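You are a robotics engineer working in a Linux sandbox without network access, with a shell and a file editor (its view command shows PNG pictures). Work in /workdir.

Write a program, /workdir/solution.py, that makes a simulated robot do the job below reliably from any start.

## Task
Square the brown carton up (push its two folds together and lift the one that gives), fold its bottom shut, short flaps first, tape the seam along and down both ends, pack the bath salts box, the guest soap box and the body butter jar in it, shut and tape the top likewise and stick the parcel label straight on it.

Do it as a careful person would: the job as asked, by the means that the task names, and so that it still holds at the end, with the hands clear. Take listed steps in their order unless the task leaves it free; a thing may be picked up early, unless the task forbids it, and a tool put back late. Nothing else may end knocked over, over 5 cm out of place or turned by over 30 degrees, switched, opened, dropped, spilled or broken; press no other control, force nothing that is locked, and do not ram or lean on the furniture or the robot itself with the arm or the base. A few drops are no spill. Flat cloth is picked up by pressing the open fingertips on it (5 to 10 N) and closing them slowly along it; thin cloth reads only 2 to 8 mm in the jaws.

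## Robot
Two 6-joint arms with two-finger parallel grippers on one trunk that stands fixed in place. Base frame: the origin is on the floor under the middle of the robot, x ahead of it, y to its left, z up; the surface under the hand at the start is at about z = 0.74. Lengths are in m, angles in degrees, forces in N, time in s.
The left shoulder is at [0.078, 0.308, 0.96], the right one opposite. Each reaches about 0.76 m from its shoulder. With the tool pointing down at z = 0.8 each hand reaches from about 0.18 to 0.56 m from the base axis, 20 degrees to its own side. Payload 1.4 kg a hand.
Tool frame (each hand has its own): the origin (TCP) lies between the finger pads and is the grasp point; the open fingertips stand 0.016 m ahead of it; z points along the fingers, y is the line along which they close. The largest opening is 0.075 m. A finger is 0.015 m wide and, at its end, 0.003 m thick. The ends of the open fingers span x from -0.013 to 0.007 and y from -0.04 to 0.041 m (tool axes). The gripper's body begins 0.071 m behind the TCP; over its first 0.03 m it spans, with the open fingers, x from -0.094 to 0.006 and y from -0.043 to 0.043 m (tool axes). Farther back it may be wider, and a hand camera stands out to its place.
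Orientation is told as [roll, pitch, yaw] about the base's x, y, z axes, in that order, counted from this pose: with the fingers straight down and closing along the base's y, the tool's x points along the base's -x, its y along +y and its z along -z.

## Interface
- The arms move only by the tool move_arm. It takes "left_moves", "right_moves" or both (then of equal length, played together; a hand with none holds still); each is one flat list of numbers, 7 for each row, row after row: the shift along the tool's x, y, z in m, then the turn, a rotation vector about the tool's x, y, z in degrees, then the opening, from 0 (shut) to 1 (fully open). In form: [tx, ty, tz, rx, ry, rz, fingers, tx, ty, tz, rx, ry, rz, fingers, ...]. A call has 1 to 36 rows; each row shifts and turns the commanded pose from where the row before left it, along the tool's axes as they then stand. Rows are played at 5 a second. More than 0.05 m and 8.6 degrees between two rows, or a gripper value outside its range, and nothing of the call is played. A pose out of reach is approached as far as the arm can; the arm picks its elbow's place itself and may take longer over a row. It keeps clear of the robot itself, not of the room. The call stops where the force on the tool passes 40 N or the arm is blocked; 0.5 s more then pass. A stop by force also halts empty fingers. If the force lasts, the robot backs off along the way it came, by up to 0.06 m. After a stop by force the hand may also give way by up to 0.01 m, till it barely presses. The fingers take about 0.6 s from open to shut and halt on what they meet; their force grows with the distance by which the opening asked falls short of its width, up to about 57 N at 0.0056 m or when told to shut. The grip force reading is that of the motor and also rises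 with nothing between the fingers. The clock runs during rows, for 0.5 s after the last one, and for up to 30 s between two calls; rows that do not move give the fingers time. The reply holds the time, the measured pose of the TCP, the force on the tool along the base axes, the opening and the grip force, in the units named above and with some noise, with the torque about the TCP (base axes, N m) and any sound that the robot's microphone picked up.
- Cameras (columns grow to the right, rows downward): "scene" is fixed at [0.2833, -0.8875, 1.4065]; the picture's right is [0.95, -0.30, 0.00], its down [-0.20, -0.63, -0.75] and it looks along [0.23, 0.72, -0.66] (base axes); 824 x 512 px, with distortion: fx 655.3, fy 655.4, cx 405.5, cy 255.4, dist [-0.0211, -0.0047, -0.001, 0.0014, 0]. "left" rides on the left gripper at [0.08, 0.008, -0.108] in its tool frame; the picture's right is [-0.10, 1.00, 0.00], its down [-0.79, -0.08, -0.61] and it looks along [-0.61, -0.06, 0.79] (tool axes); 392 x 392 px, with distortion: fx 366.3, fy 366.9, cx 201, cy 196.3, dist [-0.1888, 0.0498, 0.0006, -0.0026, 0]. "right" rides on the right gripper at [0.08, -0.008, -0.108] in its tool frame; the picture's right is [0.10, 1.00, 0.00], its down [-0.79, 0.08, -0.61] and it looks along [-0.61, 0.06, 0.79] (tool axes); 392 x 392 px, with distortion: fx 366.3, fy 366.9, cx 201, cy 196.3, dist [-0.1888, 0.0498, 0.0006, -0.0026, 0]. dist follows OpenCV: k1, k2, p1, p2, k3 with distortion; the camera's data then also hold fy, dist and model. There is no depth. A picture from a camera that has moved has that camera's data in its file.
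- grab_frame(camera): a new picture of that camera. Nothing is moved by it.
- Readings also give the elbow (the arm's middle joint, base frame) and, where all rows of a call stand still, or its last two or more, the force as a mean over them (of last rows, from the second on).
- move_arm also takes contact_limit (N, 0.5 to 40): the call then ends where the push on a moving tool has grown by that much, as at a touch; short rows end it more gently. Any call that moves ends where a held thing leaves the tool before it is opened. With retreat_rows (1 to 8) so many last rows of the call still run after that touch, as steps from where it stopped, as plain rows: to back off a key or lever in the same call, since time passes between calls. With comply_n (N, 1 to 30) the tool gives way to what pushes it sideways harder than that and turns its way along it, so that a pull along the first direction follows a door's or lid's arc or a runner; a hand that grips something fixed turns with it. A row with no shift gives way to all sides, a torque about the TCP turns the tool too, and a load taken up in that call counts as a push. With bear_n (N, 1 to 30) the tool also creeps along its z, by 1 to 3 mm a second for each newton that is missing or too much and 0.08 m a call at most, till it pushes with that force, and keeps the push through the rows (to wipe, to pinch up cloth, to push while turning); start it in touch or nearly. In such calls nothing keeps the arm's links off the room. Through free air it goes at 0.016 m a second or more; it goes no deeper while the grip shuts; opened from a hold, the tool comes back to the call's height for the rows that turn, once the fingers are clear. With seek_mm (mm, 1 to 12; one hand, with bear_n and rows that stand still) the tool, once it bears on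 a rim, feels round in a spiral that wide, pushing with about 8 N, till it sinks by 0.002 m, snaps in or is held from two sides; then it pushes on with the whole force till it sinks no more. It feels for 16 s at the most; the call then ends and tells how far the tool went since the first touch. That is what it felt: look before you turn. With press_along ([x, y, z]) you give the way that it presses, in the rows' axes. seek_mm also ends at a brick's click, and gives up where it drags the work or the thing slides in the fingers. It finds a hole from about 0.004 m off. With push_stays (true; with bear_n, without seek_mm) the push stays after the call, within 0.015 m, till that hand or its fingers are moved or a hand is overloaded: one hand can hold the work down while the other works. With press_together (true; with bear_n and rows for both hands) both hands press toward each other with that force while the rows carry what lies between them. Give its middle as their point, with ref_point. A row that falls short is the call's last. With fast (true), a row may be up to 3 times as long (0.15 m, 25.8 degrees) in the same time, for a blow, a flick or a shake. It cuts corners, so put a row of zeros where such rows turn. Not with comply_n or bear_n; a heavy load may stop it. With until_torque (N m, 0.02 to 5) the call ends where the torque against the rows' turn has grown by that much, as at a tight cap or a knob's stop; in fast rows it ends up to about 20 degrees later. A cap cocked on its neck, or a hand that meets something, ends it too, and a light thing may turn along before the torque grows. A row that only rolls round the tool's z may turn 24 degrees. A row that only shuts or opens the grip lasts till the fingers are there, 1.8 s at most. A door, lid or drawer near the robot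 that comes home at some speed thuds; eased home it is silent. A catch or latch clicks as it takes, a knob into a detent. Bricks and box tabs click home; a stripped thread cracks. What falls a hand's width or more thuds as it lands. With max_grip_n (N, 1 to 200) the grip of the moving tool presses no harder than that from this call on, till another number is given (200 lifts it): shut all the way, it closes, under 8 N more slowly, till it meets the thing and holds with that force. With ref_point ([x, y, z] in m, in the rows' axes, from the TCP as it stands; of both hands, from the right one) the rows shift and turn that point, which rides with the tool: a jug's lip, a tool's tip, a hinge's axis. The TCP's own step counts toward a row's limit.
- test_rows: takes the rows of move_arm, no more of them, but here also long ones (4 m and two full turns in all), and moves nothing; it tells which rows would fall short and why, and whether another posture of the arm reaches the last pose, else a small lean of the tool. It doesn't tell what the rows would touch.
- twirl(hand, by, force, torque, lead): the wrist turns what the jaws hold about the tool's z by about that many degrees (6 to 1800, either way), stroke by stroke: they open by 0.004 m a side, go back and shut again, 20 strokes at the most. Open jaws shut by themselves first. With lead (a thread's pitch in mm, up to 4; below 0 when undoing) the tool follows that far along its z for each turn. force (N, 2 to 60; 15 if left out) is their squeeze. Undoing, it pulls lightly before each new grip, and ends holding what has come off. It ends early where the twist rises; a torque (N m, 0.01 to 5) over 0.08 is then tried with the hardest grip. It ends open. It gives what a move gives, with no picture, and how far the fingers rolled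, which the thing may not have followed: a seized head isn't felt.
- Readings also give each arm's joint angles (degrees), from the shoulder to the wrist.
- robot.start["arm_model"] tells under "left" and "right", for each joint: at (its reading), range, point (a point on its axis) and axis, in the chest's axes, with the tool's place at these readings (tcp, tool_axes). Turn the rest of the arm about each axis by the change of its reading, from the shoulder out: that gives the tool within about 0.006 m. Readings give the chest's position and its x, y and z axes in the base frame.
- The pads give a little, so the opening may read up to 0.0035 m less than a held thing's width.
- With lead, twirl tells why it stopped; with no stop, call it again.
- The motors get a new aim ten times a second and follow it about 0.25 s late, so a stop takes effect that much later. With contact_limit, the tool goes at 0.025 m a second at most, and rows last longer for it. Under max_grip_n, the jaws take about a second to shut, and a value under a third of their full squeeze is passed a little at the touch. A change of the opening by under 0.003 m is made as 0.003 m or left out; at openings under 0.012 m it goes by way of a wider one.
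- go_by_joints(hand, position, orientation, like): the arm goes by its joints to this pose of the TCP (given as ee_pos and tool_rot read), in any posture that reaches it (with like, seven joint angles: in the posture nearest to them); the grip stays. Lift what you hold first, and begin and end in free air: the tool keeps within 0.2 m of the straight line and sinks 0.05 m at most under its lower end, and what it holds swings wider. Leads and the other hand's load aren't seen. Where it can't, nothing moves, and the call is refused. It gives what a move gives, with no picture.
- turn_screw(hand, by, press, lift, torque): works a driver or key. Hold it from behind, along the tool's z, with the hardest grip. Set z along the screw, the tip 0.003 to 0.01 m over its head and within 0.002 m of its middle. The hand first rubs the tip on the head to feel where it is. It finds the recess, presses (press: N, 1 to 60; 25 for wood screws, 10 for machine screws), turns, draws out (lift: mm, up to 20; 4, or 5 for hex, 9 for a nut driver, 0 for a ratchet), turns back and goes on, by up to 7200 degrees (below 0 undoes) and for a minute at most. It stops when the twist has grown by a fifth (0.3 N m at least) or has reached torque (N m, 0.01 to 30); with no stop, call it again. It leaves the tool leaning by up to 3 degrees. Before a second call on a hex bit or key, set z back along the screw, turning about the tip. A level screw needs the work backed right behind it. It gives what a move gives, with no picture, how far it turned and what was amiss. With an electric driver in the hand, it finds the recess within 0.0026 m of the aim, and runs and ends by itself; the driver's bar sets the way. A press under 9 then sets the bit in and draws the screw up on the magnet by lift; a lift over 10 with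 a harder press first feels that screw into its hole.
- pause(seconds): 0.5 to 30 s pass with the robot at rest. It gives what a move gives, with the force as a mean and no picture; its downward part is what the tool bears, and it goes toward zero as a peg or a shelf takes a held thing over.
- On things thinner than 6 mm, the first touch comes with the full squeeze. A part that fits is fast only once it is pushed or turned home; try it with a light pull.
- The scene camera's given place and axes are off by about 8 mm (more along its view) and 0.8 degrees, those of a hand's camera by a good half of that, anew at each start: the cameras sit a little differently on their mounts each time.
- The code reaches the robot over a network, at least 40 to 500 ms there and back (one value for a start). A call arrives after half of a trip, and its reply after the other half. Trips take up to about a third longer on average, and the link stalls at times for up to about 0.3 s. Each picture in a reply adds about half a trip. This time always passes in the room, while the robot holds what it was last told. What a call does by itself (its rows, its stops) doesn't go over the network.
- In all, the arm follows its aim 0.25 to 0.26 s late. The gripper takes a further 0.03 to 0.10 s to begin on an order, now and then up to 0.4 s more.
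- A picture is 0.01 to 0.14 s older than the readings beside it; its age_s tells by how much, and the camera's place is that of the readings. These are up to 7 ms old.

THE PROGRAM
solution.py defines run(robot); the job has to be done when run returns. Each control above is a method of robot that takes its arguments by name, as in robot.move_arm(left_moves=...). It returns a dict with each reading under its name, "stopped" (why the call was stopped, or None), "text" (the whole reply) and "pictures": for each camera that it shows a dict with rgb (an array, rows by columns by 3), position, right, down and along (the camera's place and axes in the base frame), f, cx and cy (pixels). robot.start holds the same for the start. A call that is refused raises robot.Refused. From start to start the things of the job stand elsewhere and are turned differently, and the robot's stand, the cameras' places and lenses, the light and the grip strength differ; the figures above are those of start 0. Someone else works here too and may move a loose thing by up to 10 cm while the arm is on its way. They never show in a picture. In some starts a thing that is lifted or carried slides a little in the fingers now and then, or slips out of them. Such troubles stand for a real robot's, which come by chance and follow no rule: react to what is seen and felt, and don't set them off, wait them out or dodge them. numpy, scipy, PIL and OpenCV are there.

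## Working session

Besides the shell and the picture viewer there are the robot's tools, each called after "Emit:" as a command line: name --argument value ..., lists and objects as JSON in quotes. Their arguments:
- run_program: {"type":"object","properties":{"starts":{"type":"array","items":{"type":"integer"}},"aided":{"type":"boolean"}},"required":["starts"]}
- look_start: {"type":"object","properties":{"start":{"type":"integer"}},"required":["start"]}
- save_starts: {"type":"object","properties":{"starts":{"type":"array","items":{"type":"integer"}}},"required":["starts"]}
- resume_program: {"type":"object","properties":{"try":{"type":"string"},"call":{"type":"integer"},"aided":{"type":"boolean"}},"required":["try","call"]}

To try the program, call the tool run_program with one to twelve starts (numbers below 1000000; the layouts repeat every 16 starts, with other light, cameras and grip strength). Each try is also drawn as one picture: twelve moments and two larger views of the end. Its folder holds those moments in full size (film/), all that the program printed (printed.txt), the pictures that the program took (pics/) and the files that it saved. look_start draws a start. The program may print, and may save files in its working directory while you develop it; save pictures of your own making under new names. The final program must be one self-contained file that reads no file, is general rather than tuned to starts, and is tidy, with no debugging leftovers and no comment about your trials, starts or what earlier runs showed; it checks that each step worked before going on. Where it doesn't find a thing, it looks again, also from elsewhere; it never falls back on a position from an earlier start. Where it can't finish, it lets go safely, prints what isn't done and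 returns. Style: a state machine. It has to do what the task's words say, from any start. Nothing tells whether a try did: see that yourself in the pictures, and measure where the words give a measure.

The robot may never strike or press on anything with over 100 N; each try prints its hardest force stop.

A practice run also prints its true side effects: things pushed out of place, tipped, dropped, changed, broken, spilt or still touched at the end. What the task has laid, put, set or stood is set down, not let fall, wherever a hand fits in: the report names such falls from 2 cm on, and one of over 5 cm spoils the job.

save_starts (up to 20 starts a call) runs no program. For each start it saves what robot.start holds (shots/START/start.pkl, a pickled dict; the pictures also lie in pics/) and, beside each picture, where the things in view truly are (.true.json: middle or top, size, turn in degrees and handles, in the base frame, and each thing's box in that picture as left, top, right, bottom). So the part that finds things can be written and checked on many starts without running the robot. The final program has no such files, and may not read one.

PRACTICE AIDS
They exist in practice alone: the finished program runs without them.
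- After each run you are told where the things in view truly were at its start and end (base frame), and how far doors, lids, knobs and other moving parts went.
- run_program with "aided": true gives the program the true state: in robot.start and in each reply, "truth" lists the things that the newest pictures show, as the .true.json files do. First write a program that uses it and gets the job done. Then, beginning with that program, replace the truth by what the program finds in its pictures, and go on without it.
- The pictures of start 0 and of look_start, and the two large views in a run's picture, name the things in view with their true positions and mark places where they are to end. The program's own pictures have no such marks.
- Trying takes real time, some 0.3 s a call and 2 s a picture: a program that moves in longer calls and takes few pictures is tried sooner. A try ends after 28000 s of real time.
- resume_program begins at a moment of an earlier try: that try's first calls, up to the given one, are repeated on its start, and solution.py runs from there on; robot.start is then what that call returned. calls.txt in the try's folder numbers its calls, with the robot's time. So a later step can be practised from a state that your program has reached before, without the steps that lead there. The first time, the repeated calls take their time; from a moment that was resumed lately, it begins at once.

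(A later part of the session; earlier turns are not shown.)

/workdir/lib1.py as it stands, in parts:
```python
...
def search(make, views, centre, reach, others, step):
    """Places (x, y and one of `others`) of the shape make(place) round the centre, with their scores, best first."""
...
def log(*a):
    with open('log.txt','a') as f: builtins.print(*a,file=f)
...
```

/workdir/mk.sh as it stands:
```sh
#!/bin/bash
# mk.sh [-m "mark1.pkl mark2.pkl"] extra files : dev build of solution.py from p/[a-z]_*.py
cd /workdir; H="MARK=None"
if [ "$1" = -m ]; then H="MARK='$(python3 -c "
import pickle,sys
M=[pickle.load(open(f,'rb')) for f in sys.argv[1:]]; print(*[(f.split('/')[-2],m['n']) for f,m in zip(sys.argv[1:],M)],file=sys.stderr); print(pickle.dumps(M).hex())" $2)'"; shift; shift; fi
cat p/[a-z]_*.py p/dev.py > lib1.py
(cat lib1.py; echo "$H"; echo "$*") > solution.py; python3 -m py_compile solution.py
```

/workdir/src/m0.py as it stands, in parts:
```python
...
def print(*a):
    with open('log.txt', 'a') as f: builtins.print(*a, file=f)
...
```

```bash
cd /workdir && cat p/h_square.py p/l_label.py
```

```text
# ---------------------------------------------------------------- squaring the carton and standing it up

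FLAT_SIDE = np.array([0.006, 0.0, 0.016])


def pad(opening, finger):
    """The end of one finger's pad, in tool axes."""
    return np.array([0.0, finger * 0.0375 * opening, 0.016])


def square_up(bench):
    """Push the two folds together and lift the right one; then bend the tube past square, as it springs back.

    The flat carton opens only if the left fingertip's corner pushes near the table and the right finger overhangs.
    Past square that finger lies on the fold like a lid, so that the tube needs the left hand no longer.
    """
    hands, carton, boxes = bench.hands, bench.carton, bench.boxes('carton')
    left, right, u, away = hands.left, hands.right, carton.u, -carton.axes[:, 2]
    fold = carton.place - (LONG / 2 + 0.008) * u - 0.02 * away

    def stop(shift, force=0.0, weight=0.0, height=0.0, lean=0.55):
        wish = aim(lean * u + 0.4 * away - UP, x=0.15 * u - away)
        pose, = left.fit([fold + (shift - 0.004) * u + (floor + height) * UP], wish, boxes=boxes)
        return left.pressing(pose, force * u - weight * UP)

    def push(angle, shift, force=0.0, height=0.0):
        overhang = np.interp(angle, (0, 30, 60, 90, 105, 120), (7, 19, 25, 45, 58, 66))
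        face, depth = cosd(overhang) * u + sind(overhang) * UP, np.interp(angle, (0, 20, 45), (0.005, 0.011, 0.02))
        point = fold + (shift + LONG + SHORT * cosd(angle)) * u + (CARD + SHORT * sind(angle) + height) * UP + (0.004 + 0.3 * depth) * face
        wish = aim(sind(overhang - 8.5) * u + 0.3 * away - cosd(overhang - 8.5) * UP, x=-away)
        pose, = right.fit([point], wish, TIP - [0, 0, depth], boxes=boxes)
        return right.pressing(pose, -force * (cosd(overhang - 7) * u + sind(overhang - 7) * UP))

    def check(angle):
        diagonal = norm([LONG + SHORT * cosd(angle), SHORT * sind(angle)])
        log('gap', norm(left.tip() - right.tip()) - diagonal)
        if abs(norm(left.tip() - right.tip()) - diagonal - 0.004) > 0.016:
            raise Trouble('the carton does not open between the hands')

    start, floor = carton.skew if carton.skew > 8 else 1, 0.0
    hands.travel(left, [stop(0, height=height) for height in (0.1, 0.05)], bench.boxes())
    hands.travel(right, [push(start, 0.02, height=height) for height in (0.1, 0.05)], bench.boxes())
    bench.confirm_carton(left, right)
    hands.move(stop(0, height=0.012), push(start, 0.02, height=0.015), step=0.015)
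    hands.settle(left, right)
    for height in (0.004, 0.001, -0.0015, -0.004):
        hands.move(stop(0, height=height), push(start, 0.02), step=0.006)
        if left.force[2] > 10 or left.tip()[2] > TABLE + height + 0.004:
            break
    floor = np.clip(left.tip()[2] - TABLE - 0.001, -0.005, 0.008)
    hands.move([stop(0, 0, 5), stop(0, 4, 4)], [push(start, 0, 6), push(max(start, 8), 0, 11)], step=0.006)
    check(start)
    steps = [step for step in ((14, 14), (16, 22), (20, 28), (20, 28), (30, 22), (45, 9)) if step[0] > start + 4]
    if steps:
        hands.move([stop(0, max(force - 6, 6), 4 * (angle < 45)) for angle, force in steps],
                   [push(angle, 0, force) for angle, force in steps], step=0.008)
        check(42)
    steps = ((max(start, 60), 0, 0.002, 0.55), (78, 0, 0.028, 0.55), (85, 0.05, 0.028, 0.85), (100, 0.05, 0.024, 0.9), (112, 0.05, 0.022, 0.9))
    hands.move([stop(shift, 3, 0, height, lean) for _, shift, height, lean in steps],
               [push(angle, shift, 3) for angle, shift, *_ in steps], step=0.008)
    hands.move(left.backed(0.01 * UP - 0.02 * u, 0.1 * (UP - u), 0.2 * (UP - u) - 0.05 * away, boxes=boxes))
    hands.move(right=[push(angle, 0.05, 2) for angle in (120, 130, 141)], step=0.008)
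    hands.wait(2)
    hands.move(right=[push(angle, 0.05) for angle in (130, 115, 100)] + [push(95, 0.06, height=0.06)], step=0.012)
    bench.carton = Carton(*(carton.place + 0.05 * u)[:2], carton.yaw, 86, lying=True)


def stand_up(bench):
    """Pinch the upper flap at the near end, lift the lying tube by it, and tip it onto its far end.

    A hand that cannot be level so near its base wedges the flap with a soft grip, which shuts as the tube tilts.
    """
    hands, lying = bench.hands, bench.carton
    standing = Carton(*bench.work_place(0.155), -90, lying.skew, lower=lying.lower)
    boxes, tilts, leans, bite = bench.boxes('carton'), np.arange(0, 91, 7.5), np.arange(0, 101, 2.5), 0.04
    shares = np.minimum(1, tilts / 60)
    turns = np.array([[rot(share * wrap(-90 - lying.yaw) * UP) @ lying.axes @ rot([-a, 0, 0]) for a in leans] for share in shares])
    heel = np.array([0, TABLE - lying.middle[2], -DEEP / 2 - FLAP])
    first, last = lying.middle + lying.axes @ heel, standing.middle + standing.axes @ heel
    heels = first + shares[:, None] ** 1.6 * (last - first) + np.interp(tilts, (20, 40, 53, 60, 68), (0, 0.02, 0.02, 0.01, 0))[:, None] * UP
    tubes = turns[np.arange(len(tilts)), np.searchsorted(leans, tilts)]
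    spot = (lying.on_flap(2, 0, FLAP - bite) - lying.middle) @ lying.axes
    wedges, leads = np.radians(leans - tilts[:, None]), np.clip((tilts - 30) / 6, 0, 5)
    wedges *= (wedges > 0) & (tilts[:, None] < 55) | (tilts[:, None] > 65)
    widths = bite * np.sin(wedges) + CARD * np.cos(wedges)

    def plan(arm, along, slant, side):
        """How awkward this pinch is, and the hand's pose at each tilt of the tube."""
        axes = turns @ aim([-sind(slant), 0, -cosd(slant)], x=[side, 0, 0])
        places = heels + tubes @ (spot - heel + [along, 0, 0])
        places = places[:, None] - axes @ TIP + side * widths[..., None] / 2 * axes[..., 1]
        fine = arm.can(places, axes, 0.5, boxes)
        for back in (0, (bite + 0.014) / cosd(slant)):
            fine[0] &= arm.can(places[0] - back * axes[0, :, :, 2], axes[0], 0.7, boxes + lying.panels())
        ahead = leans - (tilts + leads)[:, None]
        misfits = np.maximum(ahead, -2.5 * ahead) * np.where(tilts > 60, 0.4, 1)[:, None] + 1000 * ~fine
        poses = [(places[i, best], axes[i, best], widths[i, best] / 0.075) for i, best in enumerate(misfits.argmin(1))]
        jump = np.abs(np.diff([inverse(arm.side, p, R) for p, R, _ in poses], axis=0)).max()
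        cost = misfits.min(1).max() + misfits.min(1).mean() + 200 * abs(along) + 0.1 * abs(slant) + max(jump - 25, 0)
        return cost, arm, poses, back, (arm.name, along, slant, side, I(leans[misfits.argmin(1)]))

    cost, arm, poses, back, g = min((plan(arm, along, slant, side) for arm in (hands.left, hands.right) for along in (-0.02, 0, 0.02)
                               for slant in range(-48, 49, 8) for side in (1, -1)), key=lambda entry: entry[0])
    log('grasp', g, round(cost))
    if cost > 1000:
        raise Trouble('the lying carton is out of reach')
    p, R, opening = poses[0]
    opening, loose = min(opening + 0.3, 1), [(p, R, 0.32 + abs(wedged)) for p, R, wedged in poses[9:]]
    poses = [(p, R, 0.0) for p, R, _ in poses]
    hands.travel(arm, [(p - back * R[:, 2], R, opening)], boxes + lying.panels())
    bench.confirm_carton(arm)
    hands.go(arm, (p, R, opening), step=0.015)
    hands.go(arm, poses[0], max_grip_n=8)
    for pose in poses[1:9]:
        with contextlib.suppress(Slipped):
            hands.go(arm, pose, step=0.012, max_grip_n=8 if arm.width > 0.012 else 200)
    if not 0.001 < arm.width < 0.012:
        raise Trouble('the flap is not between the fingers')
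    hands.go(arm, [(None, None, 0.15)] + loose, step=0.006, max_grip_n=200)
    hands.go(arm, arm.backed(0.065 * UP, opening=0.6))
    bench.carton = standing


def carry(bench, axle, way, force):
    """Hold the end walls between two fingertips, which make an axle through this point, and take it along the way.

    The way has the axle's place, the carton's yaw and a time to stay there.
    """
    hands, carton, boxes = bench.hands, bench.carton, bench.boxes('carton')
    arms = (hands.left, hands.right)

    def hold(arm, point, yaw, force=0.0, gap=0.0, lift=0.0):
        inward, swept = arm.side * heading(yaw), Box(point, yaw, [LONG / 2 + CARD, 0.15, 0.15])
        wish = rot(-10 * heading(yaw)) @ aim(inward - UP, x=0.15 * inward - heading(yaw + 90))
        pose, = arm.fit([point - (LONG / 2 + CARD + 0.002 + gap) * inward + lift * UP], wish, FLAT_SIDE, boxes=boxes + [swept])
        return arm.pressing(pose, force * inward, FLAT_SIDE)

    def both(*steps, **options):
        hands.move(*([hold(arm, *step) for step in steps] for arm in arms), **options)

    start, end = (axle, carton.yaw), way[-1][:2]
    for arm in arms:
        hands.travel(arm, [hold(arm, *start, 0, 0.035, 0.1)], bench.boxes())
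    bench.confirm_carton(*arms)
    both((*start, 0, 0.025, 0.02), (*start, 0, 0.015))
    hands.settle(*arms)
    both(start, (*start, force), step=0.008)
    gap = norm(hands.left.tip(FLAT_SIDE) - hands.right.tip(FLAT_SIDE)) - LONG - 2 * CARD
    log('gap', gap)
    if abs(gap) > 0.025:
        raise Trouble('the carton is not between the hands')
    for point, yaw, seconds in way:
        both((point, yaw, force), step=0.01)
        if seconds:
            hands.wait(seconds)
    both(end, (*end, 0, 0.015), step=0.01)
    both((*end, 0, 0.04, 0.05), (*end, 0, 0.05, 0.11))


def shift(bench, place, yaw=-90):
    """Slide the standing carton, once it is braced by a shut end or by its folded flaps."""
    carton = bench.carton
    axle = carton.middle + 0.015 * UP
    carry(bench, axle, [(axle + share * (on_table(place) - carton.place), carton.yaw + share * wrap(yaw - carton.yaw), 0)
                        for share in (0.33, 0.67, 1)], 11 if carton.lower else 6)
    bench.carton = Carton(*place, yaw, carton.skew, carton.flaps, carton.lower)


def turn_over(bench, place):
    """Bring the taped end down. Lifted off its centre of mass, the carton rolls away from the robot by its own weight."""
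    carton = bench.carton
    back, low, top, landing = (0.036, 0.0, 0.147, 0.087) if carton.lying else (0.016, 0.035, 0.168, 0.086)
    axle = carton.middle - back * heading(carton.yaw + 90) - low * UP
    end = on_table(place) + [0 if carton.lying else back, 0, 0]
    hanging = end + [-0.06, 0, top]
    carry(bench, axle, [((axle + hanging) / 2, carton.yaw, 0), (hanging, -90, 5), (end + [-0.04, 0, 0.125], -90, 0),
                        (end + [-0.015, 0, 0.105], -90, 0), (end + landing * UP, -90, 0)], 9)
    bench.carton = Carton(*place, -90, lower=90)
# ---------------------------------------------------------------- the label

BITE, LABEL_ASIDE = 0.016, -0.036
LAYING = ((-0.04, 0.11, 20), (-0.04, 0.065, 20), (-0.042, 0.055, 20), (-0.048, 0.04, 22), (-0.053, 0.025, 25), (-0.056, 0.012, 28))


def pinching_label(edge, ahead, pitch, side, opening=0.0):
    """The left hand's pose with its fingers above and below the label's edge, the camera to this side."""
    R = aim(cosd(pitch) * ahead - sind(pitch) * UP, x=side * cross(UP, ahead))
    return edge + BITE * ahead - R @ TIP, R, opening


def hanging_label(edge, yaw, pitch, droop):
    slopes = pitch + droop * (1 - np.linspace(1, 0, 7) ** 3)
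    line = edge + np.cumsum([0 * UP] + [cosd(a) * heading(yaw) - sind(a) * UP for a in slopes], 0) * LABEL[0] / 7
    aside = LABEL[1] / 2 * heading(yaw + 90)
    return Shape(chain([*(line + aside), *(line - aside)[::-1]]), [], [('white', line[2:-1] + side * aside) for side in (-0.87, 0.87)])


def label_spot(carton, along=0.0, height=0.0):
    return carton.rim + along * carton.u + LABEL_ASIDE * carton.v + (CARD / 2 + height) * UP


def take_label(bench):
    """Pinch the label's free end and peel it off, with a grip that serves for laying it too."""
    hands, left, carton, place = bench.hands, bench.hands.left, bench.carton, bench.places['label']
    ahead, boxes = heading(place[2]), bench.boxes('label', 'carton')
    edge = on_table(place, LABEL_HEIGHT - TABLE) - LABEL[0] / 2 * ahead

    def at(pitch, side, back, up=0.0, opening=0.0):
        return pinching_label(edge - back * ahead + up * UP, ahead, pitch, side, opening)

    def ease(way):
        poses = [at(*way, 0.04), at(*way, 0), at(*way, 0.05, 0.1)]
        poses += [pinching_label(label_spot(carton, *step[:2]), carton.u, step[2], way[1]) for step in LAYING]
        return min(0.02, *(left.margin(p, R, hand_balls(0.45, False), boxes) for p, R, _ in poses)) - 0.0002 * abs(way[0] - 6)

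    way = max(((pitch, side) for pitch in range(0, 36, 5) for side in (1, -1)), key=ease)
    log('pitch', way, ease(way))
    hands.travel(left, [at(*way, 0.04, 0.07, 1.0)], bench.boxes())
    hands.settle(left)
    bench.confirm('label', left)
    hands.move([at(*way, 0.04, 0.03, 0.45), at(*way, 0.03, 0, 0.45)], step=0.015)
    hands.settle(left)
    hands.move(at(*way, 0, 0, 0.45), step=0.01)
    hands.settle(left)
    hands.move(at(*way, 0), max_grip_n=200)
    hands.move([at(*way, *step) for step in ((0, 0.01), (0.005, 0.025), (0.015, 0.045), (0.03, 0.07), (0.05, 0.1))], step=0.008)
    left.load, left.holds = np.array([(0, 0, 0.06, 0.04), (0, 0.03, 0.08, 0.03), (0, -0.03, 0.08, 0.03)]), ('label', way[1])


def dab(bench, alongs, opening=0.0, other=None):
    """The right fingertips press on the label at these places."""
    hands, right, carton = bench.hands, bench.hands.right, bench.carton

    def finger(along, height, force=0.0):
        pose, = right.fit([label_spot(carton, along, height)], aim(-0.35 * carton.u - UP, carton.v), TIP, opening,
                          bench.boxes('carton'), other=other)
        return right.pressing(pose, -force * UP)

    hands.travel(right, [finger(alongs[0] + 0.02, 0.07)], bench.boxes())
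    hands.settle(right)
    for along in alongs:
        hands.move(right=[finger(along, 0.015), finger(along, 0), finger(along, 0, 5), finger(along, 0, 5)], step=0.01)
        if other is None:
            hands.move(right=finger(along, 0.015), step=0.01)


def lay_label(bench):
    """Line the hanging label up with the seam, and lower it till its free end sticks; that end is held as the fingers let go."""
    hands, left, right, carton, side = bench.hands, bench.hands.left, bench.hands.right, bench.carton, bench.hands.left.holds[1]
    shift, yaw = np.zeros(3), carton.yaw

    def hold(along, height, pitch, opening=0.0):
        return pinching_label(label_spot(carton, along, height) + shift, heading(yaw), pitch, side, opening)

    hands.travel(left, [hold(*LAYING[0])], bench.boxes())
    hands.settle(left)
    edge, pitch = label_spot(carton, *LAYING[0][:2]), LAYING[0][2]
    for _ in range(3):
        views = bench.eyes.look(edge + 0.06 * carton.u, bench.boxes(), (right,), spread=(0.04, 0.05, 0.02), distances=(0.25, 0.4))
        found, *quality = locate(lambda x: hanging_label([*x[:2], edge[2]], x[2], pitch, x[3]), views, edge, 0.025,
                                 [(yaw + turn, droop) for turn in range(-18, 19, 3) for droop in (10, 20, 30)], (0.01, 0.01, 8, 10), 0.004)
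        log('HANG', I((found[:2] - edge[:2]) * 1000), I([found[2] - yaw, found[3]]), np.round(quality, 2), true_label(bench))
        if plain(*quality):
            break
    else:
        left.load, left.holds = left.load[:0], None
        raise Trouble('the label is not in the fingers')
    shift[:2], yaw = edge[:2] - found[:2], 2 * yaw - found[2]
    hands.move([hold(*step) for step in LAYING[:2]], step=0.008)
    hands.settle(left)
    log('OVER', true_label(bench))
    left.load, left.holds = left.load[:0], None
    hands.move([hold(*step) for step in LAYING[2:]], step=0.008)
    dab(bench, [0.043], other=left.balls())
    hands.move([hold(*LAYING[-1], 0.15)] * 2, step=0.008)
    hands.move(left.backed(*(-back * carton.u + up * UP for back, up in ((0.01, 0), (0.024, 0.002), (0.04, 0.015), (0.08, 0.06)))), step=0.008)
    hands.move(right=right.backed(0.02 * UP, 0.07 * UP), step=0.015)


def press_label(bench):
    dab(bench, np.linspace(0.048, -0.048, 9))
    dab(bench, np.linspace(-0.048, 0.048, 5), 0.7)
    bench.hands.move(right=bench.hands.right.backed(0.07 * UP))
```

```bash
cd /workdir && cat st.sh; W=190 ./st.sh 118_start30 440 512 | head -60; grep -n "relay_gun\|SEE gun" runs/118_start28/log.txt | head -4; grep "RES" runs/118_start28/log.txt; grep -A70 "== label" runs/118_start26/log.txt | grep -v "^#" | head -12
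```

```text
#!/bin/bash
# st.sh RUN fromcall tocall : log lines between the calls
awk -v a=$2 -v b=$3 '/^#/{n=substr($1,2)+0} /^==/{n=$3} n>=a&&n<=b' runs/$1/log.txt | grep -v roller | sed -E 's/ t-?90 z[0-9]+//; s/ t=[0-9]+//; s/stopped in row/STOP/' | cut -c1-${W:-140}
#440 R(467,-508,1036)e(4,-15,-1)f(0,-6,-8)w22 legs(471,-231,-95,90)(90,90,90,90) heard: rip
#441 R(467,-508,1039)e(5,-15,-2)f(0,-5,-8)w22 legs(471,-231,-95,90)(90,90,90,90) 
#442 R(467,-508,1042)e(4,-14,-2)f(0,-5,-8)w22 legs(471,-231,-95,90)(90,90,90,90) 
#443 R(467,-508,1047)e(4,-14,-2)f(1,-4,-8)w22 legs(471,-231,-95,90)(90,90,90,90) 
#444 R(465,-501,1051)e(3,-8,-1)f(0,0,-7)w22 legs(471,-231,-95,90)(90,90,90,90) heard: rip
#445 R(469,-471,1066)e(0,4,4)f(4,-6,1)w22 legs(471,-231,-95,90)(90,90,90,90) 
#446 R(471,-461,1078)e(4,6,13)f(1,0,-2)w22 legs(471,-231,-95,90)(90,90,90,90) 
#447 R(471,-446,1087)e(8,4,23)f(3,-3,6)w22 legs(471,-231,-95,90)(90,90,90,90) heard: rip
#448 R(473,-414,1092)e(10,0,20)f(4,-4,5)w22 legs(471,-231,-95,90)(90,90,90,90) heard: rip
#449 R(477,-365,1098)e(13,1,23)f(4,-3,4)w22 legs(471,-231,-95,90)(90,90,90,90) heard: rip
#450 R(480,-319,1102)e(14,2,25)f(2,-2,2)w22 legs(471,-231,-95,90)(90,90,90,90) heard: rip
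#451 R(482,-279,1101)e(14,3,28)f(1,-2,4)w22 legs(471,-231,-95,90)(90,90,90,90) heard: rip
#452 R(485,-347,1155)e(5,-1,6)f(0,0,-7)w22 legs(471,-231,-95,90)(90,90,90,90) heard: snap
#453 L(476,-104,1017)e(6,0,-1)f(-2,2,0)w75 legs(471,-231,-95,90)(90,90,90,90) 
#454 R(403,-651,816)e(1,-2,5)f(-3,8,-4)w22 legs(471,-231,-95,90)(90,90,90,90) 
#456 R(401,-649,811)e(0,0,0)f(-4,8,-3)w22 legs(471,-231,-95,90)(90,90,90,90) 
#457 R(401,-648,754)e(0,1,1)f(-1,0,-1)w22 legs(471,-231,-95,90)(90,90,90,90) 
#458 R(381,-654,836)e(-2,-1,-7)f(1,-1,-3)w52 legs(471,-231,-95,90)(90,90,90,90) 
== judge 458
#459 R(351,-356,1129)e(1,2,-2)f(0,-4,2)w75 legs(471,-231,-95,90)(90,90,90,90) 
#460 L(445,-58,1142)e(1,-2,-3)f(7,-2,2)w75 legs(471,-231,-95,90)(90,90,90,90) 
CARTON legs(474,-229,-94,90)(90,90,90,90) 274 0.83 miss(2,1,0,0)(0,0,0,0)
#465 R(441,-407,999)e(-1,1,3)f(-2,6,0)w75 legs(473,-230,-94,90)(90,90,90,90) 
#468 R(377,-419,973)e(-2,3,-1)f(4,-2,2)w75 legs(473,-230,-94,90)(90,90,90,90) 
#469 R(397,-406,976)e(-1,3,-1)f(4,-2,3)w75 legs(473,-230,-94,90)(90,90,90,90) 
TAPED 1.0 1.0 1.0
== turn_over 471
#472 R(369,-381,1009)e(4,0,0)f(-5,2,-3)w75 legs(473,-230,-94,90)(90,90,90,90) 
#473 L(472,-68,946)e(-2,-2,6)f(1,0,2)w0 legs(473,-230,-94,90)(90,90,90,90) 
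#474 R(455,-394,940)e(2,-3,-1)f(-6,5,-1)w0 legs(473,-230,-94,90)(90,90,90,90) 
#476 L(476,-67,941)e(2,0,1)f(0,0,1)w0 R(454,-391,941)e(0,0,0)f(2,0,0)w0 legs(473,-230,-94,90)(90,90,90,90) 
CONFIRM legs(473,-229,-93,89)(90,90,90,90) 185 79 0.73 miss(1,1,1,-1)(0,0,0,0)
#481 L(471,-84,839)e(-2,3,-1)f(-10,4,1)w0 R(454,-368,842)e(-1,1,1)f(-8,6,1)w0 legs(473,-230,-94,90)(90,90,90,90) 
#483 L(472,-86,836)e(-1,1,-4)f(4,-2,-2)w0 R(456,-370,841)e(1,0,0)f(-9,6,1)w0 legs(473,-230,-94,90)(90,90,90,90) 
#484 L(472,-107,844)e(2,8,-7)f(2,5,2)w0 R(456,-349,842)e(0,-11,-10)f(8,-10,1)w0 legs(473,-230,-95,90)(90,90,90,90) 
gap -0.007256211325311866
#485 L(449,-108,871)e(2,8,-12)f(14,0,-2)w0 R(435,-349,872)e(2,-10,-14)f(8,-12,-2)w0 legs(464,-230,-95,90)(0,90,90,90) t-70 z899 
#486 L(413,-105,905)e(-5,11,-12)f(10,0,-1)w0 R(418,-350,907)e(4,-11,-13)f(7,-10,-2)w0 up(407,-228,-87,90)(0,0,0,0) t67 z855 
#488 L(436,-117,875)e(-1,0,0)f(-11,6,2)w0 R(433,-339,877)e(-3,0,0)f(-8,3,1)w0 up(281,-226,-89,90)(0,0,0,0) t68 z778 
#489 L(466,-120,855)e(4,-2,1)f(-9,4,1)w0 R(458,-339,855)e(-2,0,-2)f(-6,3,2)w0 up(281,-226,-89,90)(0,0,0,0) t68 z778 
#490 L(479,-118,836)e(2,0,1)f(-11,5,2)w0 R(476,-340,835)e(1,-2,-3)f(-10,4,1)w0 up(281,-226,-89,90)(0,0,0,0) t68 z778 
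#491 L(476,-91,822)e(-1,-2,-3)f(11,-6,-2)w0 R(477,-371,826)e(0,1,1)f(-1,2,2)w0 up(281,-226,-89,90)(0,0,0,0) t68 z778 
#492 L(478,-53,929)e(1,0,-6)f(10,-4,0)w0 R(477,-412,931)e(1,-3,-6)f(-1,1,-3)w0 up(281,-226,-89,90)(0,0,0,0) t68 z778 
== judge 492
#493 R(442,-256,1072)e(-1,1,-1)f(5,-4,3)w75 up(280,-226,-89,90)(0,0,0,0) t68 z778 
#494 L(467,-44,1020)e(0,-2,-4)f(-4,0,-2)w75 up(280,-226,-89,90)(0,0,0,0) t68 z778 
DOUBT up(489,-217,-94,93)(90,90,90,90) -224 0.09
CARTON lie(335,-362,-100,5)(5,-1,2,4) 24 0.36 miss(55,-136,-11,-85)(2,-1,2,4) TRULY up(280,-226,-89,90)(2,0,0,0)
#499 R(422,-234,1077)e(0,2,0)f(6,-3,3)w75 up(280,-226,-89,90)(2,0,0,0) t68 z778 
#500 L(453,19,1144)e(-1,-2,3)f(8,0,2)w75 up(280,-226,-89,90)(2,0,0,0) t68 z778 
DOUBT up(449,-327,-98,89)(1,16,5,64) -205 0.2
CARTON lie(270,-425,-117,64)(0,0,8,5) 71 0.36 miss(-10,-199,-28,-26)(-2,0,7,5) TRULY up(280,-226,-89,90)(2,0,0,0)
#505 R(400,-222,1071)e(-7,4,-1)f(2,-1,2)w75 up(280,-226,-89,90)(2,0,0,0) t68 z778 
#506 L(436,29,1152)e(-2,-2,3)f(7,-1,2)w75 up(280,-226,-89,90)(2,0,0,0) t68 z778 
DOUBT up(352,-304,-97,90)(56,-2,86,88) -53 0.32
CARTON lie(317,-361,-99,16)(-2,-1,-7,4) 5 0.38 miss(37,-135,-10,-74)(-4,-1,-7,4) TRULY up(280,-226,-89,90)(2,0,0,0)
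PRINT judge: the carton was not found
== recover 511
== judge 511
#512 R(374,-221,1092)e(5,0,-1)f(3,-1,2)w75 up(280,-226,-89,90)(2,0,0,0) t68 z778 
170:SEE gun 0 (-9,-36,-17) [0.62 0.33] miss(221,31,-59) tilt0
172:SEE gun 0 (-131,138,-263) [0.57 0.31] miss(99,205,54) tilt0
174:SEE gun 0 (-223,-72,-134) [0.66 0.94] miss(6,-5,3) tilt0
176:SEE gun 0 (-4,4,-3) [0.91 1.  ] miss(2,-2,1) tilt0
RES gun(215,63,-43) salts(-5,-5,-1) soap(-5,-4,0) jar(-6,-4,0) label(-7,-6,0) tray(-8,-4,-1) leaflet@(675,-357,2) [-0.0056 -0.0001 -0.6429]
== label 1020 t=1736
SEE label 0 (0,0,0) [1.   0.79] miss(0,-1,0) tilt0
pitch (15, -1) 0.0182
CONFIRM label (2,0,0) [1.   0.86] miss(1,0,0) tilt0
HANG (15,-21) (18,6) [0.43 0.  ] label(-273,189,-28) yaw-90.0 tilt0(-29,-27)
HANG (18,-16) (9,13) [0.32 0.  ] label(-273,189,-28) yaw-90.0 tilt0(-29,-27)
HANG (18,-23) (10,16) [0.19 0.  ] label(-273,189,-28) yaw-90.0 tilt0(-29,-27)
PRINT label: the label is not in the fingers
== recover 1060 t=1785
== judge 1062 t=1789
CARTON up(444,-132,-89,90)(90,90,90,90) 303 0.87 miss(1,1,1,-1)(0,0,0,0)
TAPED 1.0 1.0 1.0
```

```bash
cd /workdir && for d in runs/111_* runs/118_*; do echo -n "${d#runs/}: "; awk '/^== turn_over/{f=1} f&&/^gap/{g=1; print prev; next} g&&/^#/{print; if(++k==3) exit} {prev=$0}' $d/log.txt | python3 -c "
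import sys,re
import numpy as np
for l in sys.stdin:
    m=re.search(r'L\(([^)]*)\).*R\(([^)]*)\).* (?:up|legs|lie)\(([^)]*)\).* t(-?\d+) z(\d+)',l)
    if not m: continue
    L,R,C=(np.array(eval(m[i]),float) for i in (1,2,3)); t=np.radians(float(m[4])); c=np.array([C[0],float(m[5])]); o=[]
    for p in (L,R):
        d=p[[0,2]]-c-[(p[1]-C[1])/np.tan(np.radians(C[2])),0]; v=np.array([np.sin(t),np.cos(t)]); w=np.array([-v[1],v[0]]); o.append('(%d,%d)'%(abs(d@v),abs(d@w)))
    print('t'+m[4],*o,end=' | ')
"; echo; done; grep "relay_gun" runs/118_start28/log.txt | head -2;  grep "relay_gun" runs/118_start25/log.txt | head -3; W=150 ./st.sh 118_start26 1020 1046
```

```text
111_start10: t-90 (10,39) (12,39) | t-73 (10,37) (12,34) | t101 (26,41) (24,43) | t72 (27,37) (26,39) | 
111_start11: t-90 (10,37) (8,36) | t-69 (12,35) (7,32) | t29 (22,35) (28,35) | t76 (32,42) (35,45) | 
111_start12: 
111_start13: t-90 (41,37) (27,74) | t-71 (53,47) (29,63) | t13 (54,73) (44,46) | t0 (40,95) (26,67) | 
111_start14: t-90 (8,35) (10,40) | t-68 (10,33) (11,33) | t107 (56,17) (51,16) | t69 (23,37) (0,45) | 
111_start15: t-89 (12,39) (10,39) | t-69 (12,37) (11,33) | t113 (46,10) (42,21) | t50 (15,27) (19,25) | 
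111_start4: t-90 (5,39) (7,41) | t-69 (6,34) (10,35) | t45 (26,46) (33,43) | t79 (27,49) (34,47) | 
111_start6: t-90 (11,35) (5,37) | t-70 (10,31) (5,32) | t90 (27,37) (24,37) | t66 (26,34) (25,33) | 
111_start7: t-90 (11,34) (7,34) | t-69 (11,34) (8,31) | t101 (59,18) (52,25) | t54 (18,32) (26,29) | 
111_start9: 
118_start16: t-90 (13,36) (8,37) | t-73 (15,37) (10,31) | t129 (25,3) (27,7) | t80 (11,45) (2,51) | 
118_start17: t-90 (8,28) (8,36) | t-69 (10,29) (9,33) | t72 (23,53) (23,31) | t68 (25,54) (23,32) | 
118_start18: t-89 (10,32) (11,36) | t-74 (22,37) (23,34) | t-104 (89,64) (77,64) | t-104 (101,23) (89,21) | 
118_start22: t-90 (9,37) (7,37) | t-72 (9,35) (8,33) | t41 (22,38) (24,34) | t75 (27,42) (30,42) | 
118_start25: 
118_start26: t-90 (13,37) (8,42) | t-71 (10,34) (10,37) | t68 (18,39) (18,42) | t73 (26,42) (21,42) | 
118_start27: t-90 (11,39) (8,37) | t-70 (12,36) (11,32) | t93 (28,42) (25,45) | t78 (45,44) (45,47) | 
118_start28: 
118_start29: t-91 (10,33) (8,36) | t-88 (21,1) (24,3) | t113 (23,20) (29,22) | t39 (75,41) (79,44) | 
118_start30: t-90 (11,35) (6,37) | t-70 (14,35) (8,31) | t67 (30,41) (24,46) | t68 (181,31) (176,35) | 
relay_gun 0 -1000 None None
relay_gun 0 -1000 None None
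relay_gun 0 -1000 None None
relay_gun 0 -1000 None None
relay_gun 0 -1000 None None
== label 1020
#1021 L(481,164,1055)e(-4,-3,2)f(-5,-1,-2)w74 up(443,-133,-90,91)(90,90,90,90) 
#1022 R(487,68,1042)e(1,0,-5)f(-9,-4,-4)w75 up(443,-133,-90,91)(90,90,90,90) 
SEE label 0 (0,0,0) [1.   0.79] miss(0,-1,0) tilt0
pitch (15, -1) 0.0182
#1027 R(366,-380,1005)e(2,2,-3)f(4,0,2)w75 up(443,-133,-90,91)(90,90,90,90) 
#1028 L(546,138,876)e(-2,-2,-8)f(1,1,4)w74 up(443,-133,-90,91)(90,90,90,90) 
#1030 L(549,141,884)e(0,1,-1)f(0,0,1)w74 up(443,-133,-90,91)(90,90,90,90) 
CONFIRM label (2,0,0) [1.   0.86] miss(1,0,0) tilt0
#1034 L(558,143,814)e(-1,3,-1)f(-2,0,4)w34 up(443,-133,-90,91)(90,90,90,90) 
#1036 L(558,141,815)e(-1,1,0)f(0,0,0)w34 up(443,-133,-90,91)(90,90,90,90) 
#1037 L(590,139,823)e(1,-1,8)f(-4,1,5)w34 up(443,-133,-90,91)(90,90,90,90) 
#1039 L(591,139,822)e(2,-1,7)f(-5,1,7)w34 up(443,-133,-90,91)(90,90,90,90) 
#1040 L(589,139,813)e(0,-1,-2)f(-4,1,4)w0 up(443,-133,-90,91)(90,90,90,90) 
#1041 L(538,138,912)e(-1,-2,-3)f(4,-1,-4)w0 up(443,-133,-90,91)(90,90,90,90) 
#1042 L(412,-111,957)e(4,-2,2)f(-6,3,1)w0 up(443,-133,-90,91)(90,90,90,90) 
#1044 L(407,-110,955)e(0,-1,0)f(3,-1,0)w0 up(443,-133,-90,91)(90,90,90,90) 
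#1045 R(313,-120,1069)e(-1,1,-1)f(3,1,3)w75 up(443,-133,-90,91)(90,90,90,90) 
HANG (15,-21) (18,6) [0.43 0.  ] label(-273,189,-28) yaw-90.0 tilt0(-29,-27)
```

```bash
cd /workdir && for r in 118_start18 118_start29 118_start27 118_start16 118_start17 111_start4; do echo $r; awk '/^== turn_over/{f=1} f&&/^gap/{g=1; print prev; next} g&&/^#/{print; if(++k==6) exit} {prev=$0}' runs/$r/log.txt | cut -c1-150 | sed 's/w0//g; s/([0-9,-]*) t/ t/'; done
```

```text
118_start18
#515 L(467,-69,845)e(1,9,-5)f(-12,9,0) R(454,-313,841)e(-3,-12,-11)f(-5,-2,-1) legs(472,-192,-93,90) t-89 z877 
#516 L(441,-86,872)e(-2,11,-11)f(8,5,-2) R(428,-331,875)e(-5,-10,-11)f(7,-10,-2) legs(467,-201,-93,96) t-74 z902 
#517 L(412,-104,905)e(-5,12,-11)f(10,2,-1) R(411,-350,908)e(-2,-11,-13)f(8,-9,-1) legs(509,-213,-93,112) t-104 z864 
#519 L(434,-106,867)e(-3,11,-7)f(-10,11,-1) R(433,-352,868)e(-1,-12,-9)f(-7,-2,0) legs(532,-213,-93,125) t-104 z869 
#520 L(463,-109,847)e(2,8,-7)f(-12,10,-1) R(457,-353,847)e(-2,-14,-10)f(-8,-2,0) legs(543,-215,-93,144) t-153 z848 
#521 L(479,-109,831)e(4,8,-4)f(-10,9,2) R(468,-352,831)e(-6,-14,-7)f(-10,-3,2) legs(547,-216,-93,153) t-166 z834 
#522 L(474,-87,821)e(-2,1,-3)f(13,-5,-2) R(471,-369,826)e(-4,3,1)f(-5,2,1) legs(547,-215,-93,152) t-166 z834 
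118_start29
#511 L(502,-169,843)e(4,8,-8)f(-9,13,2) R(491,-416,840)e(3,-18,-14)f(-8,-2,0) legs(505,-292,-93,90) t-91 z877 
#512 L(483,-167,873)e(8,7,-11)f(-4,9,-1) R(467,-413,871)e(5,-17,-16)f(9,-11,-1) legs(498,-292,-93,90) t-88 z874 
#513 L(452,-166,905)e(5,7,-12)f(0,6,-4) R(449,-411,904)e(8,-17,-16)f(7,-11,0) lie(418,-287,-92,90) t113 z895 
#515 L(465,-163,866)e(0,10,-9)f(-10,12,0) R(465,-409,868)e(3,-16,-10)f(-10,-2,-1) up(383,-285,-91,88) t39 z834 
#516 L(489,-164,844)e(0,8,-11)f(7,1,-1) R(489,-411,846)e(2,-18,-11)f(-9,0,0) up(389,-285,-91,88) t35 z834 
#517 L(499,-163,836)e(-5,9,-1)f(-9,16,7) R(497,-409,839)e(-5,-16,2)f(-6,-11,16) up(392,-283,-92,84) t32 z834 
#518 L(508,-148,821)e(2,-4,-4)f(9,-7,-3) R(505,-427,829)e(-1,2,3)f(0,0,1) up(393,-282,-93,82) t31 z834 
118_start27
#444 L(477,-58,838)e(0,9,-12)f(12,1,-1) R(467,-303,840)e(-2,-13,-12)f(2,-7,0) legs(482,-182,-93,90) t-90 z877 
#445 L(452,-80,869)e(0,11,-14)f(12,2,0) R(442,-326,872)e(-1,-11,-14)f(6,-9,-1) legs(470,-204,-93,90) t-70 z899 
#446 L(422,-105,902)e(-2,11,-14)f(12,0,-1) R(424,-353,905)e(4,-13,-15)f(7,-9,-1) legs(394,-231,-89,90) t93 z861 
#448 L(444,-106,863)e(0,10,-10)f(-11,12,1) R(439,-353,866)e(-2,-13,-11)f(-9,-1,0) up(407,-231,-91,90) t78 z810 
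#449 L(473,-109,843)e(5,8,-10)f(-11,11,-1) R(464,-354,844)e(-2,-15,-13)f(-1,-6,2) up(424,-231,-92,90) t88 z794 
#450 L(478,-109,837)e(-4,8,2)f(9,7,7) R(468,-352,838)e(-12,-14,0)f(-10,-10,11) up(427,-230,-92,90) t90 z792 
#451 L(487,-91,825)e(4,-3,0)f(-10,5,0) R(480,-370,827)e(-2,2,2)f(-6,3,1) up(428,-226,-92,90) t90 z792 
118_start16
#444 L(477,-112,841)e(1,10,-9)f(0,6,2) R(469,-360,840)e(0,-15,-13)f(9,-11,0) legs(484,-235,-93,90) t-90 z877 
#445 L(459,-111,867)e(4,10,-16)f(12,2,-2) R(452,-359,871)e(3,-15,-16)f(8,-10,-1) legs(478,-234,-93,90) t-73 z898 
#446 L(432,-108,902)e(-1,12,-15)f(13,2,-1) R(433,-356,906)e(3,-14,-14)f(8,-12,-1) lie(450,-231,-90,90) t129 z883 
#448 L(452,-109,863)e(-1,11,-11)f(-12,12,0) R(451,-357,867)e(1,-14,-10)f(-8,-3,0) up(453,-232,-88,90) t80 z816 
#449 L(481,-111,845)e(3,9,-9)f(-12,11,0) R(476,-359,845)e(0,-16,-11)f(-10,-2,0) up(472,-233,-90,89) t92 z796 
#450 L(488,-109,828)e(-3,11,-7)f(0,8,3) R(480,-355,839)e(-10,-13,1)f(-8,-8,12) up(477,-231,-90,90) t90 z792 
#451 L(495,-93,820)e(3,-1,-4)f(-4,1,-2) R(492,-373,826)e(-1,3,1)f(-1,1,1) up(477,-230,-90,90) t90 z792 
118_start17
#477 L(488,-115,848)e(2,9,-3)f(-10,11,1) R(475,-361,840)e(-2,-15,-12)f(9,-12,0) legs(490,-239,-93,89) t-90 z876 
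#478 L(460,-114,875)e(5,9,-8)f(12,0,-1) R(447,-360,871)e(1,-14,-15)f(7,-10,-2) legs(474,-238,-93,90) t-69 z899 
#479 L(427,-114,926)e(5,8,9)f(11,3,0) R(421,-361,905)e(3,-16,-15)f(8,-11,-1) legs(415,-235,-93,89) t72 z868 
#481 L(448,-117,887)e(6,5,13)f(-12,12,0) R(437,-362,866)e(-2,-17,-11)f(-9,-4,0) up(436,-237,-94,88) t68 z827 
#482 L(480,-119,868)e(14,3,14)f(-9,11,0) R(462,-363,843)e(-2,-19,-13)f(-11,-2,-1) up(451,-237,-95,90) t84 z808 
#483 L(482,-114,835)e(2,8,0)f(-4,8,3) R(472,-360,828)e(-6,-16,-9)f(-11,-2,2) up(451,-236,-93,90) t90 z792 
#484 L(484,-97,828)e(3,-3,4)f(-3,1,-2) R(476,-378,825)e(-4,0,0)f(-1,0,1) up(452,-237,-93,90) t90 z792 
111_start4
#449 L(455,-30,838)e(0,11,-12)f(9,3,0) R(448,-277,836)e(-2,-12,-15)f(-2,-6,0) legs(458,-153,-91,90) t-90 z877 
#450 L(434,-66,868)e(-1,12,-15)f(2,6,-4) R(435,-314,869)e(5,-11,-17)f(8,-10,-2) legs(455,-188,-89,89) t-69 z898 
#451 L(414,-104,901)e(1,12,-16)f(11,2,-1) R(417,-352,904)e(7,-13,-17)f(4,-10,-2) up(426,-228,-91,90) t45 z850 
#453 L(433,-105,862)e(0,12,-12)f(-9,10,1) R(436,-353,861)e(4,-13,-16)f(-9,-2,0) up(413,-228,-91,90) t79 z808 
#454 L(461,-107,845)e(4,10,-9)f(-11,9,1) R(459,-354,841)e(2,-15,-15)f(-10,-2,0) up(429,-229,-93,91) t90 z792 
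#455 L(473,-104,825)e(1,13,-9)f(-11,13,2) R(472,-348,838)e(1,-10,0)f(-15,-3,12) up(440,-224,-91,90) t90 z792 
#456 L(469,-86,818)e(-2,3,-7)f(10,-5,-2) R(475,-369,821)e(3,3,-4)f(-9,6,1) up(440,-223,-91,90) t90 z792 
```

```bash
cd /workdir && sed -i 's/(end + landing \* UP, -90, 0)\], 9)/(end + landing * UP, -90, 0)], 14)/' p/h_square.py && ls runs/118_start{30,27,29,18,16}/mark*turn_over* && ./mk.sh -m "$(ls runs/118_start{30,27,29,18,16}/mark*turn_over*)" "AUTO=('turn_over',); STOP=('judge',)"; cat > tv.sh <<'EOF'
#!/bin/bash
# tv.sh RUN... : where the fingertips are on the end walls during turn_over
for d in "$@"; do echo -n "$d: "; awk '/^== turn_over/{f=1} f&&/^gap/{g=1; print prev; next} g&&/^#/{print; if(++k==5) exit} {prev=$0}' runs/$d/log.txt | python3 -c "
import sys,re
import numpy as np
for l in sys.stdin:
    m=re.search(r'L\(([^)]*)\).*R\(([^)]*)\).* (?:up|legs|lie)\(([^)]*)\).* t(-?\d+) z(\d+)',l)
    if not m: continue
    L,R,C=(np.array(eval(m[i]),float) for i in (1,2,3)); t=np.radians(float(m[4])); c=np.array([C[0],float(m[5])]); o=[]
    for p in (L,R):
        d=p[[0,2]]-c-[(p[1]-C[1])/np.tan(np.radians(C[2])),0]; v=np.array([np.sin(t),np.cos(t)]); w=np.array([-v[1],v[0]]); o.append('(%d,%d)'%(abs(d@v),abs(d@w)))
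    print('t'+m[4],*o,end=' | ')
"; echo; done
EOF
chmod +x tv.sh
```

```text
runs/118_start16/mark_0431-turn_over.pkl
runs/118_start18/mark_0503-turn_over.pkl
runs/118_start27/mark_0431-turn_over.pkl
runs/118_start29/mark_0498-turn_over.pkl
runs/118_start30/mark_0471-turn_over.pkl('118_start16', 431) ('118_start18', 503) ('118_start27', 431) ('118_start29', 498) ('118_start30', 471)
```

Emit:
resume_program --try "118_start30" --call 471 --aided true

```text
start 30: the program ran to its end; ended at 1011 s after 39 calls; force stops 0; side effects: none; picture: runs/119_start30/film.png
truly, at the start (base frame, m): brown carton middle [0.51, -0.205, 0.742], turned -90.0 degrees; bath salts box middle [0.54, 0.05, 0.763], turned -90.0 degrees; brown carton inside top [0.465, -0.205, 0.828], turned -90.0 degrees; guest soap box middle [0.445, 0.092, 0.759], turned -90.0 degrees; body butter jar middle [0.445, -0.005, 0.764], turned -90.0 degrees; parcel label middle [0.684, 0.02, 0.815], turned -90.0 degrees; brown carton front bottom flap middle [0.416, -0.205, 0.742], turned to 0.0 degrees (shut 90.0, open 0.0); brown carton left bottom flap middle [0.42, -0.17, 0.749], turned to 0.0 degrees (shut 90.0, open 0.0); brown carton back bottom flap middle [0.416, -0.375, 0.752], turned to 0.0 degrees (shut 90.0, open 0.0); brown carton left wall middle [0.51, -0.17, 0.749], turned to 2.0 degrees (shut 90.0, open 0.0); brown carton back wall middle [0.51, -0.375, 0.752], turned to 178.0 degrees (shut 90.0, open 0.0); brown carton left top flap middle [0.6, -0.17, 0.749], turned to 0.0 degrees (shut 90.0, open 0.0); brown carton front top flap middle [0.604, -0.205, 0.742], turned to 0.0 degrees (shut 90.0, open 0.0); brown carton back top flap middle [0.604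, -0.375, 0.752], turned to 0.0 degrees (shut 90.0, open 0.0); toiletries tray middle [0.49, 0.05, 0.745], turned -90.0 degrees
truly, at the end (base frame, m): brown carton middle [0.367, -0.236, 0.792], turned 90.0 degrees; bath salts box middle [0.54, 0.05, 0.763], turned -90.0 degrees; guest soap box middle [0.445, 0.092, 0.759], turned -90.0 degrees; body butter jar middle [0.445, -0.005, 0.764], turned -90.0 degrees; parcel label middle [0.684, 0.02, 0.815], turned -90.0 degrees; brown carton right top flap middle [0.453, -0.115, 0.882], turned to 1.5 degrees (shut 90.0, open 0.0); brown carton left top flap middle [0.454, -0.357, 0.882], turned to 0.0 degrees (shut 90.0, open 0.0); brown carton right wall middle [0.453, -0.114, 0.792], turned to 89.9 degrees (shut 90.0, open 0.0); brown carton left wall middle [0.454, -0.357, 0.792], turned to 89.9 degrees (shut 90.0, open 0.0); brown carton back top flap middle [0.54, -0.235, 0.886], turned to 0.4 degrees (shut 90.0, open 0.0); toiletries tray middle [0.49, 0.05, 0.745], turned -90.0 degrees; brown carton right bottom flap middle [0.453, -0.157, 0.746], turned to 89.8 degrees (shut 90.0, open 0.0); brown carton left bottom flap middle [0.454, -0.314, 0.746], turned to 89.8 degrees (shut 90.0, open 0.0); brown carton front top flap middle [0.367, -0.236, 0.886], turned to 0.4 degrees (shut 90.0, open 0.0); brown carton back wall middle [0.54, -0.235, 0.792], turned to 90.1 degrees (shut 90.0, open 0.0); blue tape gun middle [0.438, -0.62, 0.769], turned 19.0 degrees
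truly, parts that move: brown carton front bottom flap turns from 90 (shut) to 0 (open) degrees: 0 at the start, -2.8 to 90.3 on the way, 90.1 at the end; brown carton left bottom flap turns from 90 (shut) to 0 (open) degrees: 0 at the start, 0 to 112.5 on the way, 89.8 at the end; brown carton back bottom flap turns from 90 (shut) to 0 (open) degrees: 0 at the start, -11.2 to 90.3 on the way, 90.1 at the end; brown carton left wall turns from 90 (shut) to 0 (open) degrees: 2 at the start, 2 to 135 on the way, 89.9 at the end; brown carton back wall turns from 90 (shut) to 0 (open) degrees: 178 at the start, 45 to 178 on the way, 90.1 at the end; brown carton left top flap turns from 90 (shut) to 0 (open) degrees: 0 at the start, 0 to 0 on the way, 0 at the end; brown carton front top flap turns from 90 (shut) to 0 (open) degrees: 0 at the start, -1.1 to 4.5 on the way, 0.4 at the end; brown carton back top flap turns from 90 (shut) to 0 (open) degrees: 0 at the start, -1.3 to 14.6 on the way, 0.4 at the end
```

```bash
cd /workdir && ./tv.sh 119_start30; W=150 ./st.sh 119_start30 480 520 | sed 's/w0//g'
```

```text
119_start30: t-90 (12,36) (5,38) | t-69 (15,34) (7,32) | t77 (22,49) (23,48) | t77 (22,49) (21,46) | t89 (23,53) (20,45) | t90 (27,43) (25,36) | 
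#480 R(454,-394,941)e(1,-3,0)f(-7,4,-2) legs(473,-230,-94,90)(90,90,90,90) 
#483 L(474,-66,935)e(0,0,-5)f(10,-4,0) R(453,-391,942)e(-1,0,0)f(1,0,2) legs(473,-230,-94,90)(90,90,90,90) 
CONFIRM legs(474,-230,-94,91)(90,90,90,90) 109 95 0.64 miss(1,0,0,1)(0,0,0,0)
#489 L(471,-84,839)e(-2,3,-1)f(-3,3,2) R(452,-368,843)e(-3,2,3)f(-4,2,2) legs(473,-230,-94,90)(90,90,90,90) 
#492 L(476,-88,840)e(3,-1,-1)f(-4,2,0) R(457,-370,840)e(2,0,0)f(-9,5,1) legs(473,-230,-94,90)(90,90,90,90) 
#494 L(472,-108,843)e(3,14,-13)f(-9,15,1) R(458,-347,841)e(1,-18,-19)f(1,-10,1) legs(474,-229,-95,90)(90,90,90,90) 
gap -0.009991155022911057
#496 L(448,-109,872)e(1,14,-17)f(-1,12,-2) R(439,-349,871)e(6,-18,-22)f(8,-14,-2) legs(466,-230,-94,90)(0,90,90,90) t-69 z899 
#498 L(415,-108,906)e(-3,15,-17)f(6,7,-2) R(424,-350,905)e(10,-20,-23)f(7,-14,0) legs(408,-230,-88,90)(0,0,0,0) t77 z853 
#501 L(434,-110,867)e(-4,14,-12)f(-10,16,0) R(442,-350,864)e(7,-20,-20)f(-8,-6,1) up(427,-231,-88,90)(0,0,0,1) t77 z814 
#503 L(465,-112,848)e(3,12,-12)f(-11,16,0) R(467,-352,840)e(7,-22,-24)f(-8,-5,0) up(445,-231,-89,90)(0,0,0,2) t89 z794 
#505 L(472,-112,835)e(-4,13,-6)f(1,9,4) R(475,-351,828)e(0,-21,-16)f(-11,-7,5) up(447,-231,-89,90)(0,0,0,2) 
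#507 L(478,-92,825)e(1,-4,0)f(0,0,0) R(476,-369,824)e(0,3,-2)f(-2,3,-1) up(450,-231,-89,90)(0,0,0,2) 
#509 L(480,-54,928)e(4,-1,-7)f(-1,0,-2) R(478,-411,930)e(2,-3,-6)f(7,-4,0) up(450,-231,-89,90)(0,0,0,2) 
== judge 509
HALT
```

```bash
cd /workdir && sed -i 's/(end + landing \* UP, -90, 0)\], 14)/(end + landing * UP, -90, 0)], 13)/; s/(0.016, 0.035, 0.168, 0.086)/(0.016, 0.027, 0.165, 0.08)/' p/h_square.py && ./mk.sh -m "$(ls runs/118_start{30,27,29,18,16}/mark*turn_over*)" "AUTO=('turn_over',); STOP=('judge',)"
```

```text
('118_start16', 431) ('118_start18', 503) ('118_start27', 431) ('118_start29', 498) ('118_start30', 471)
```

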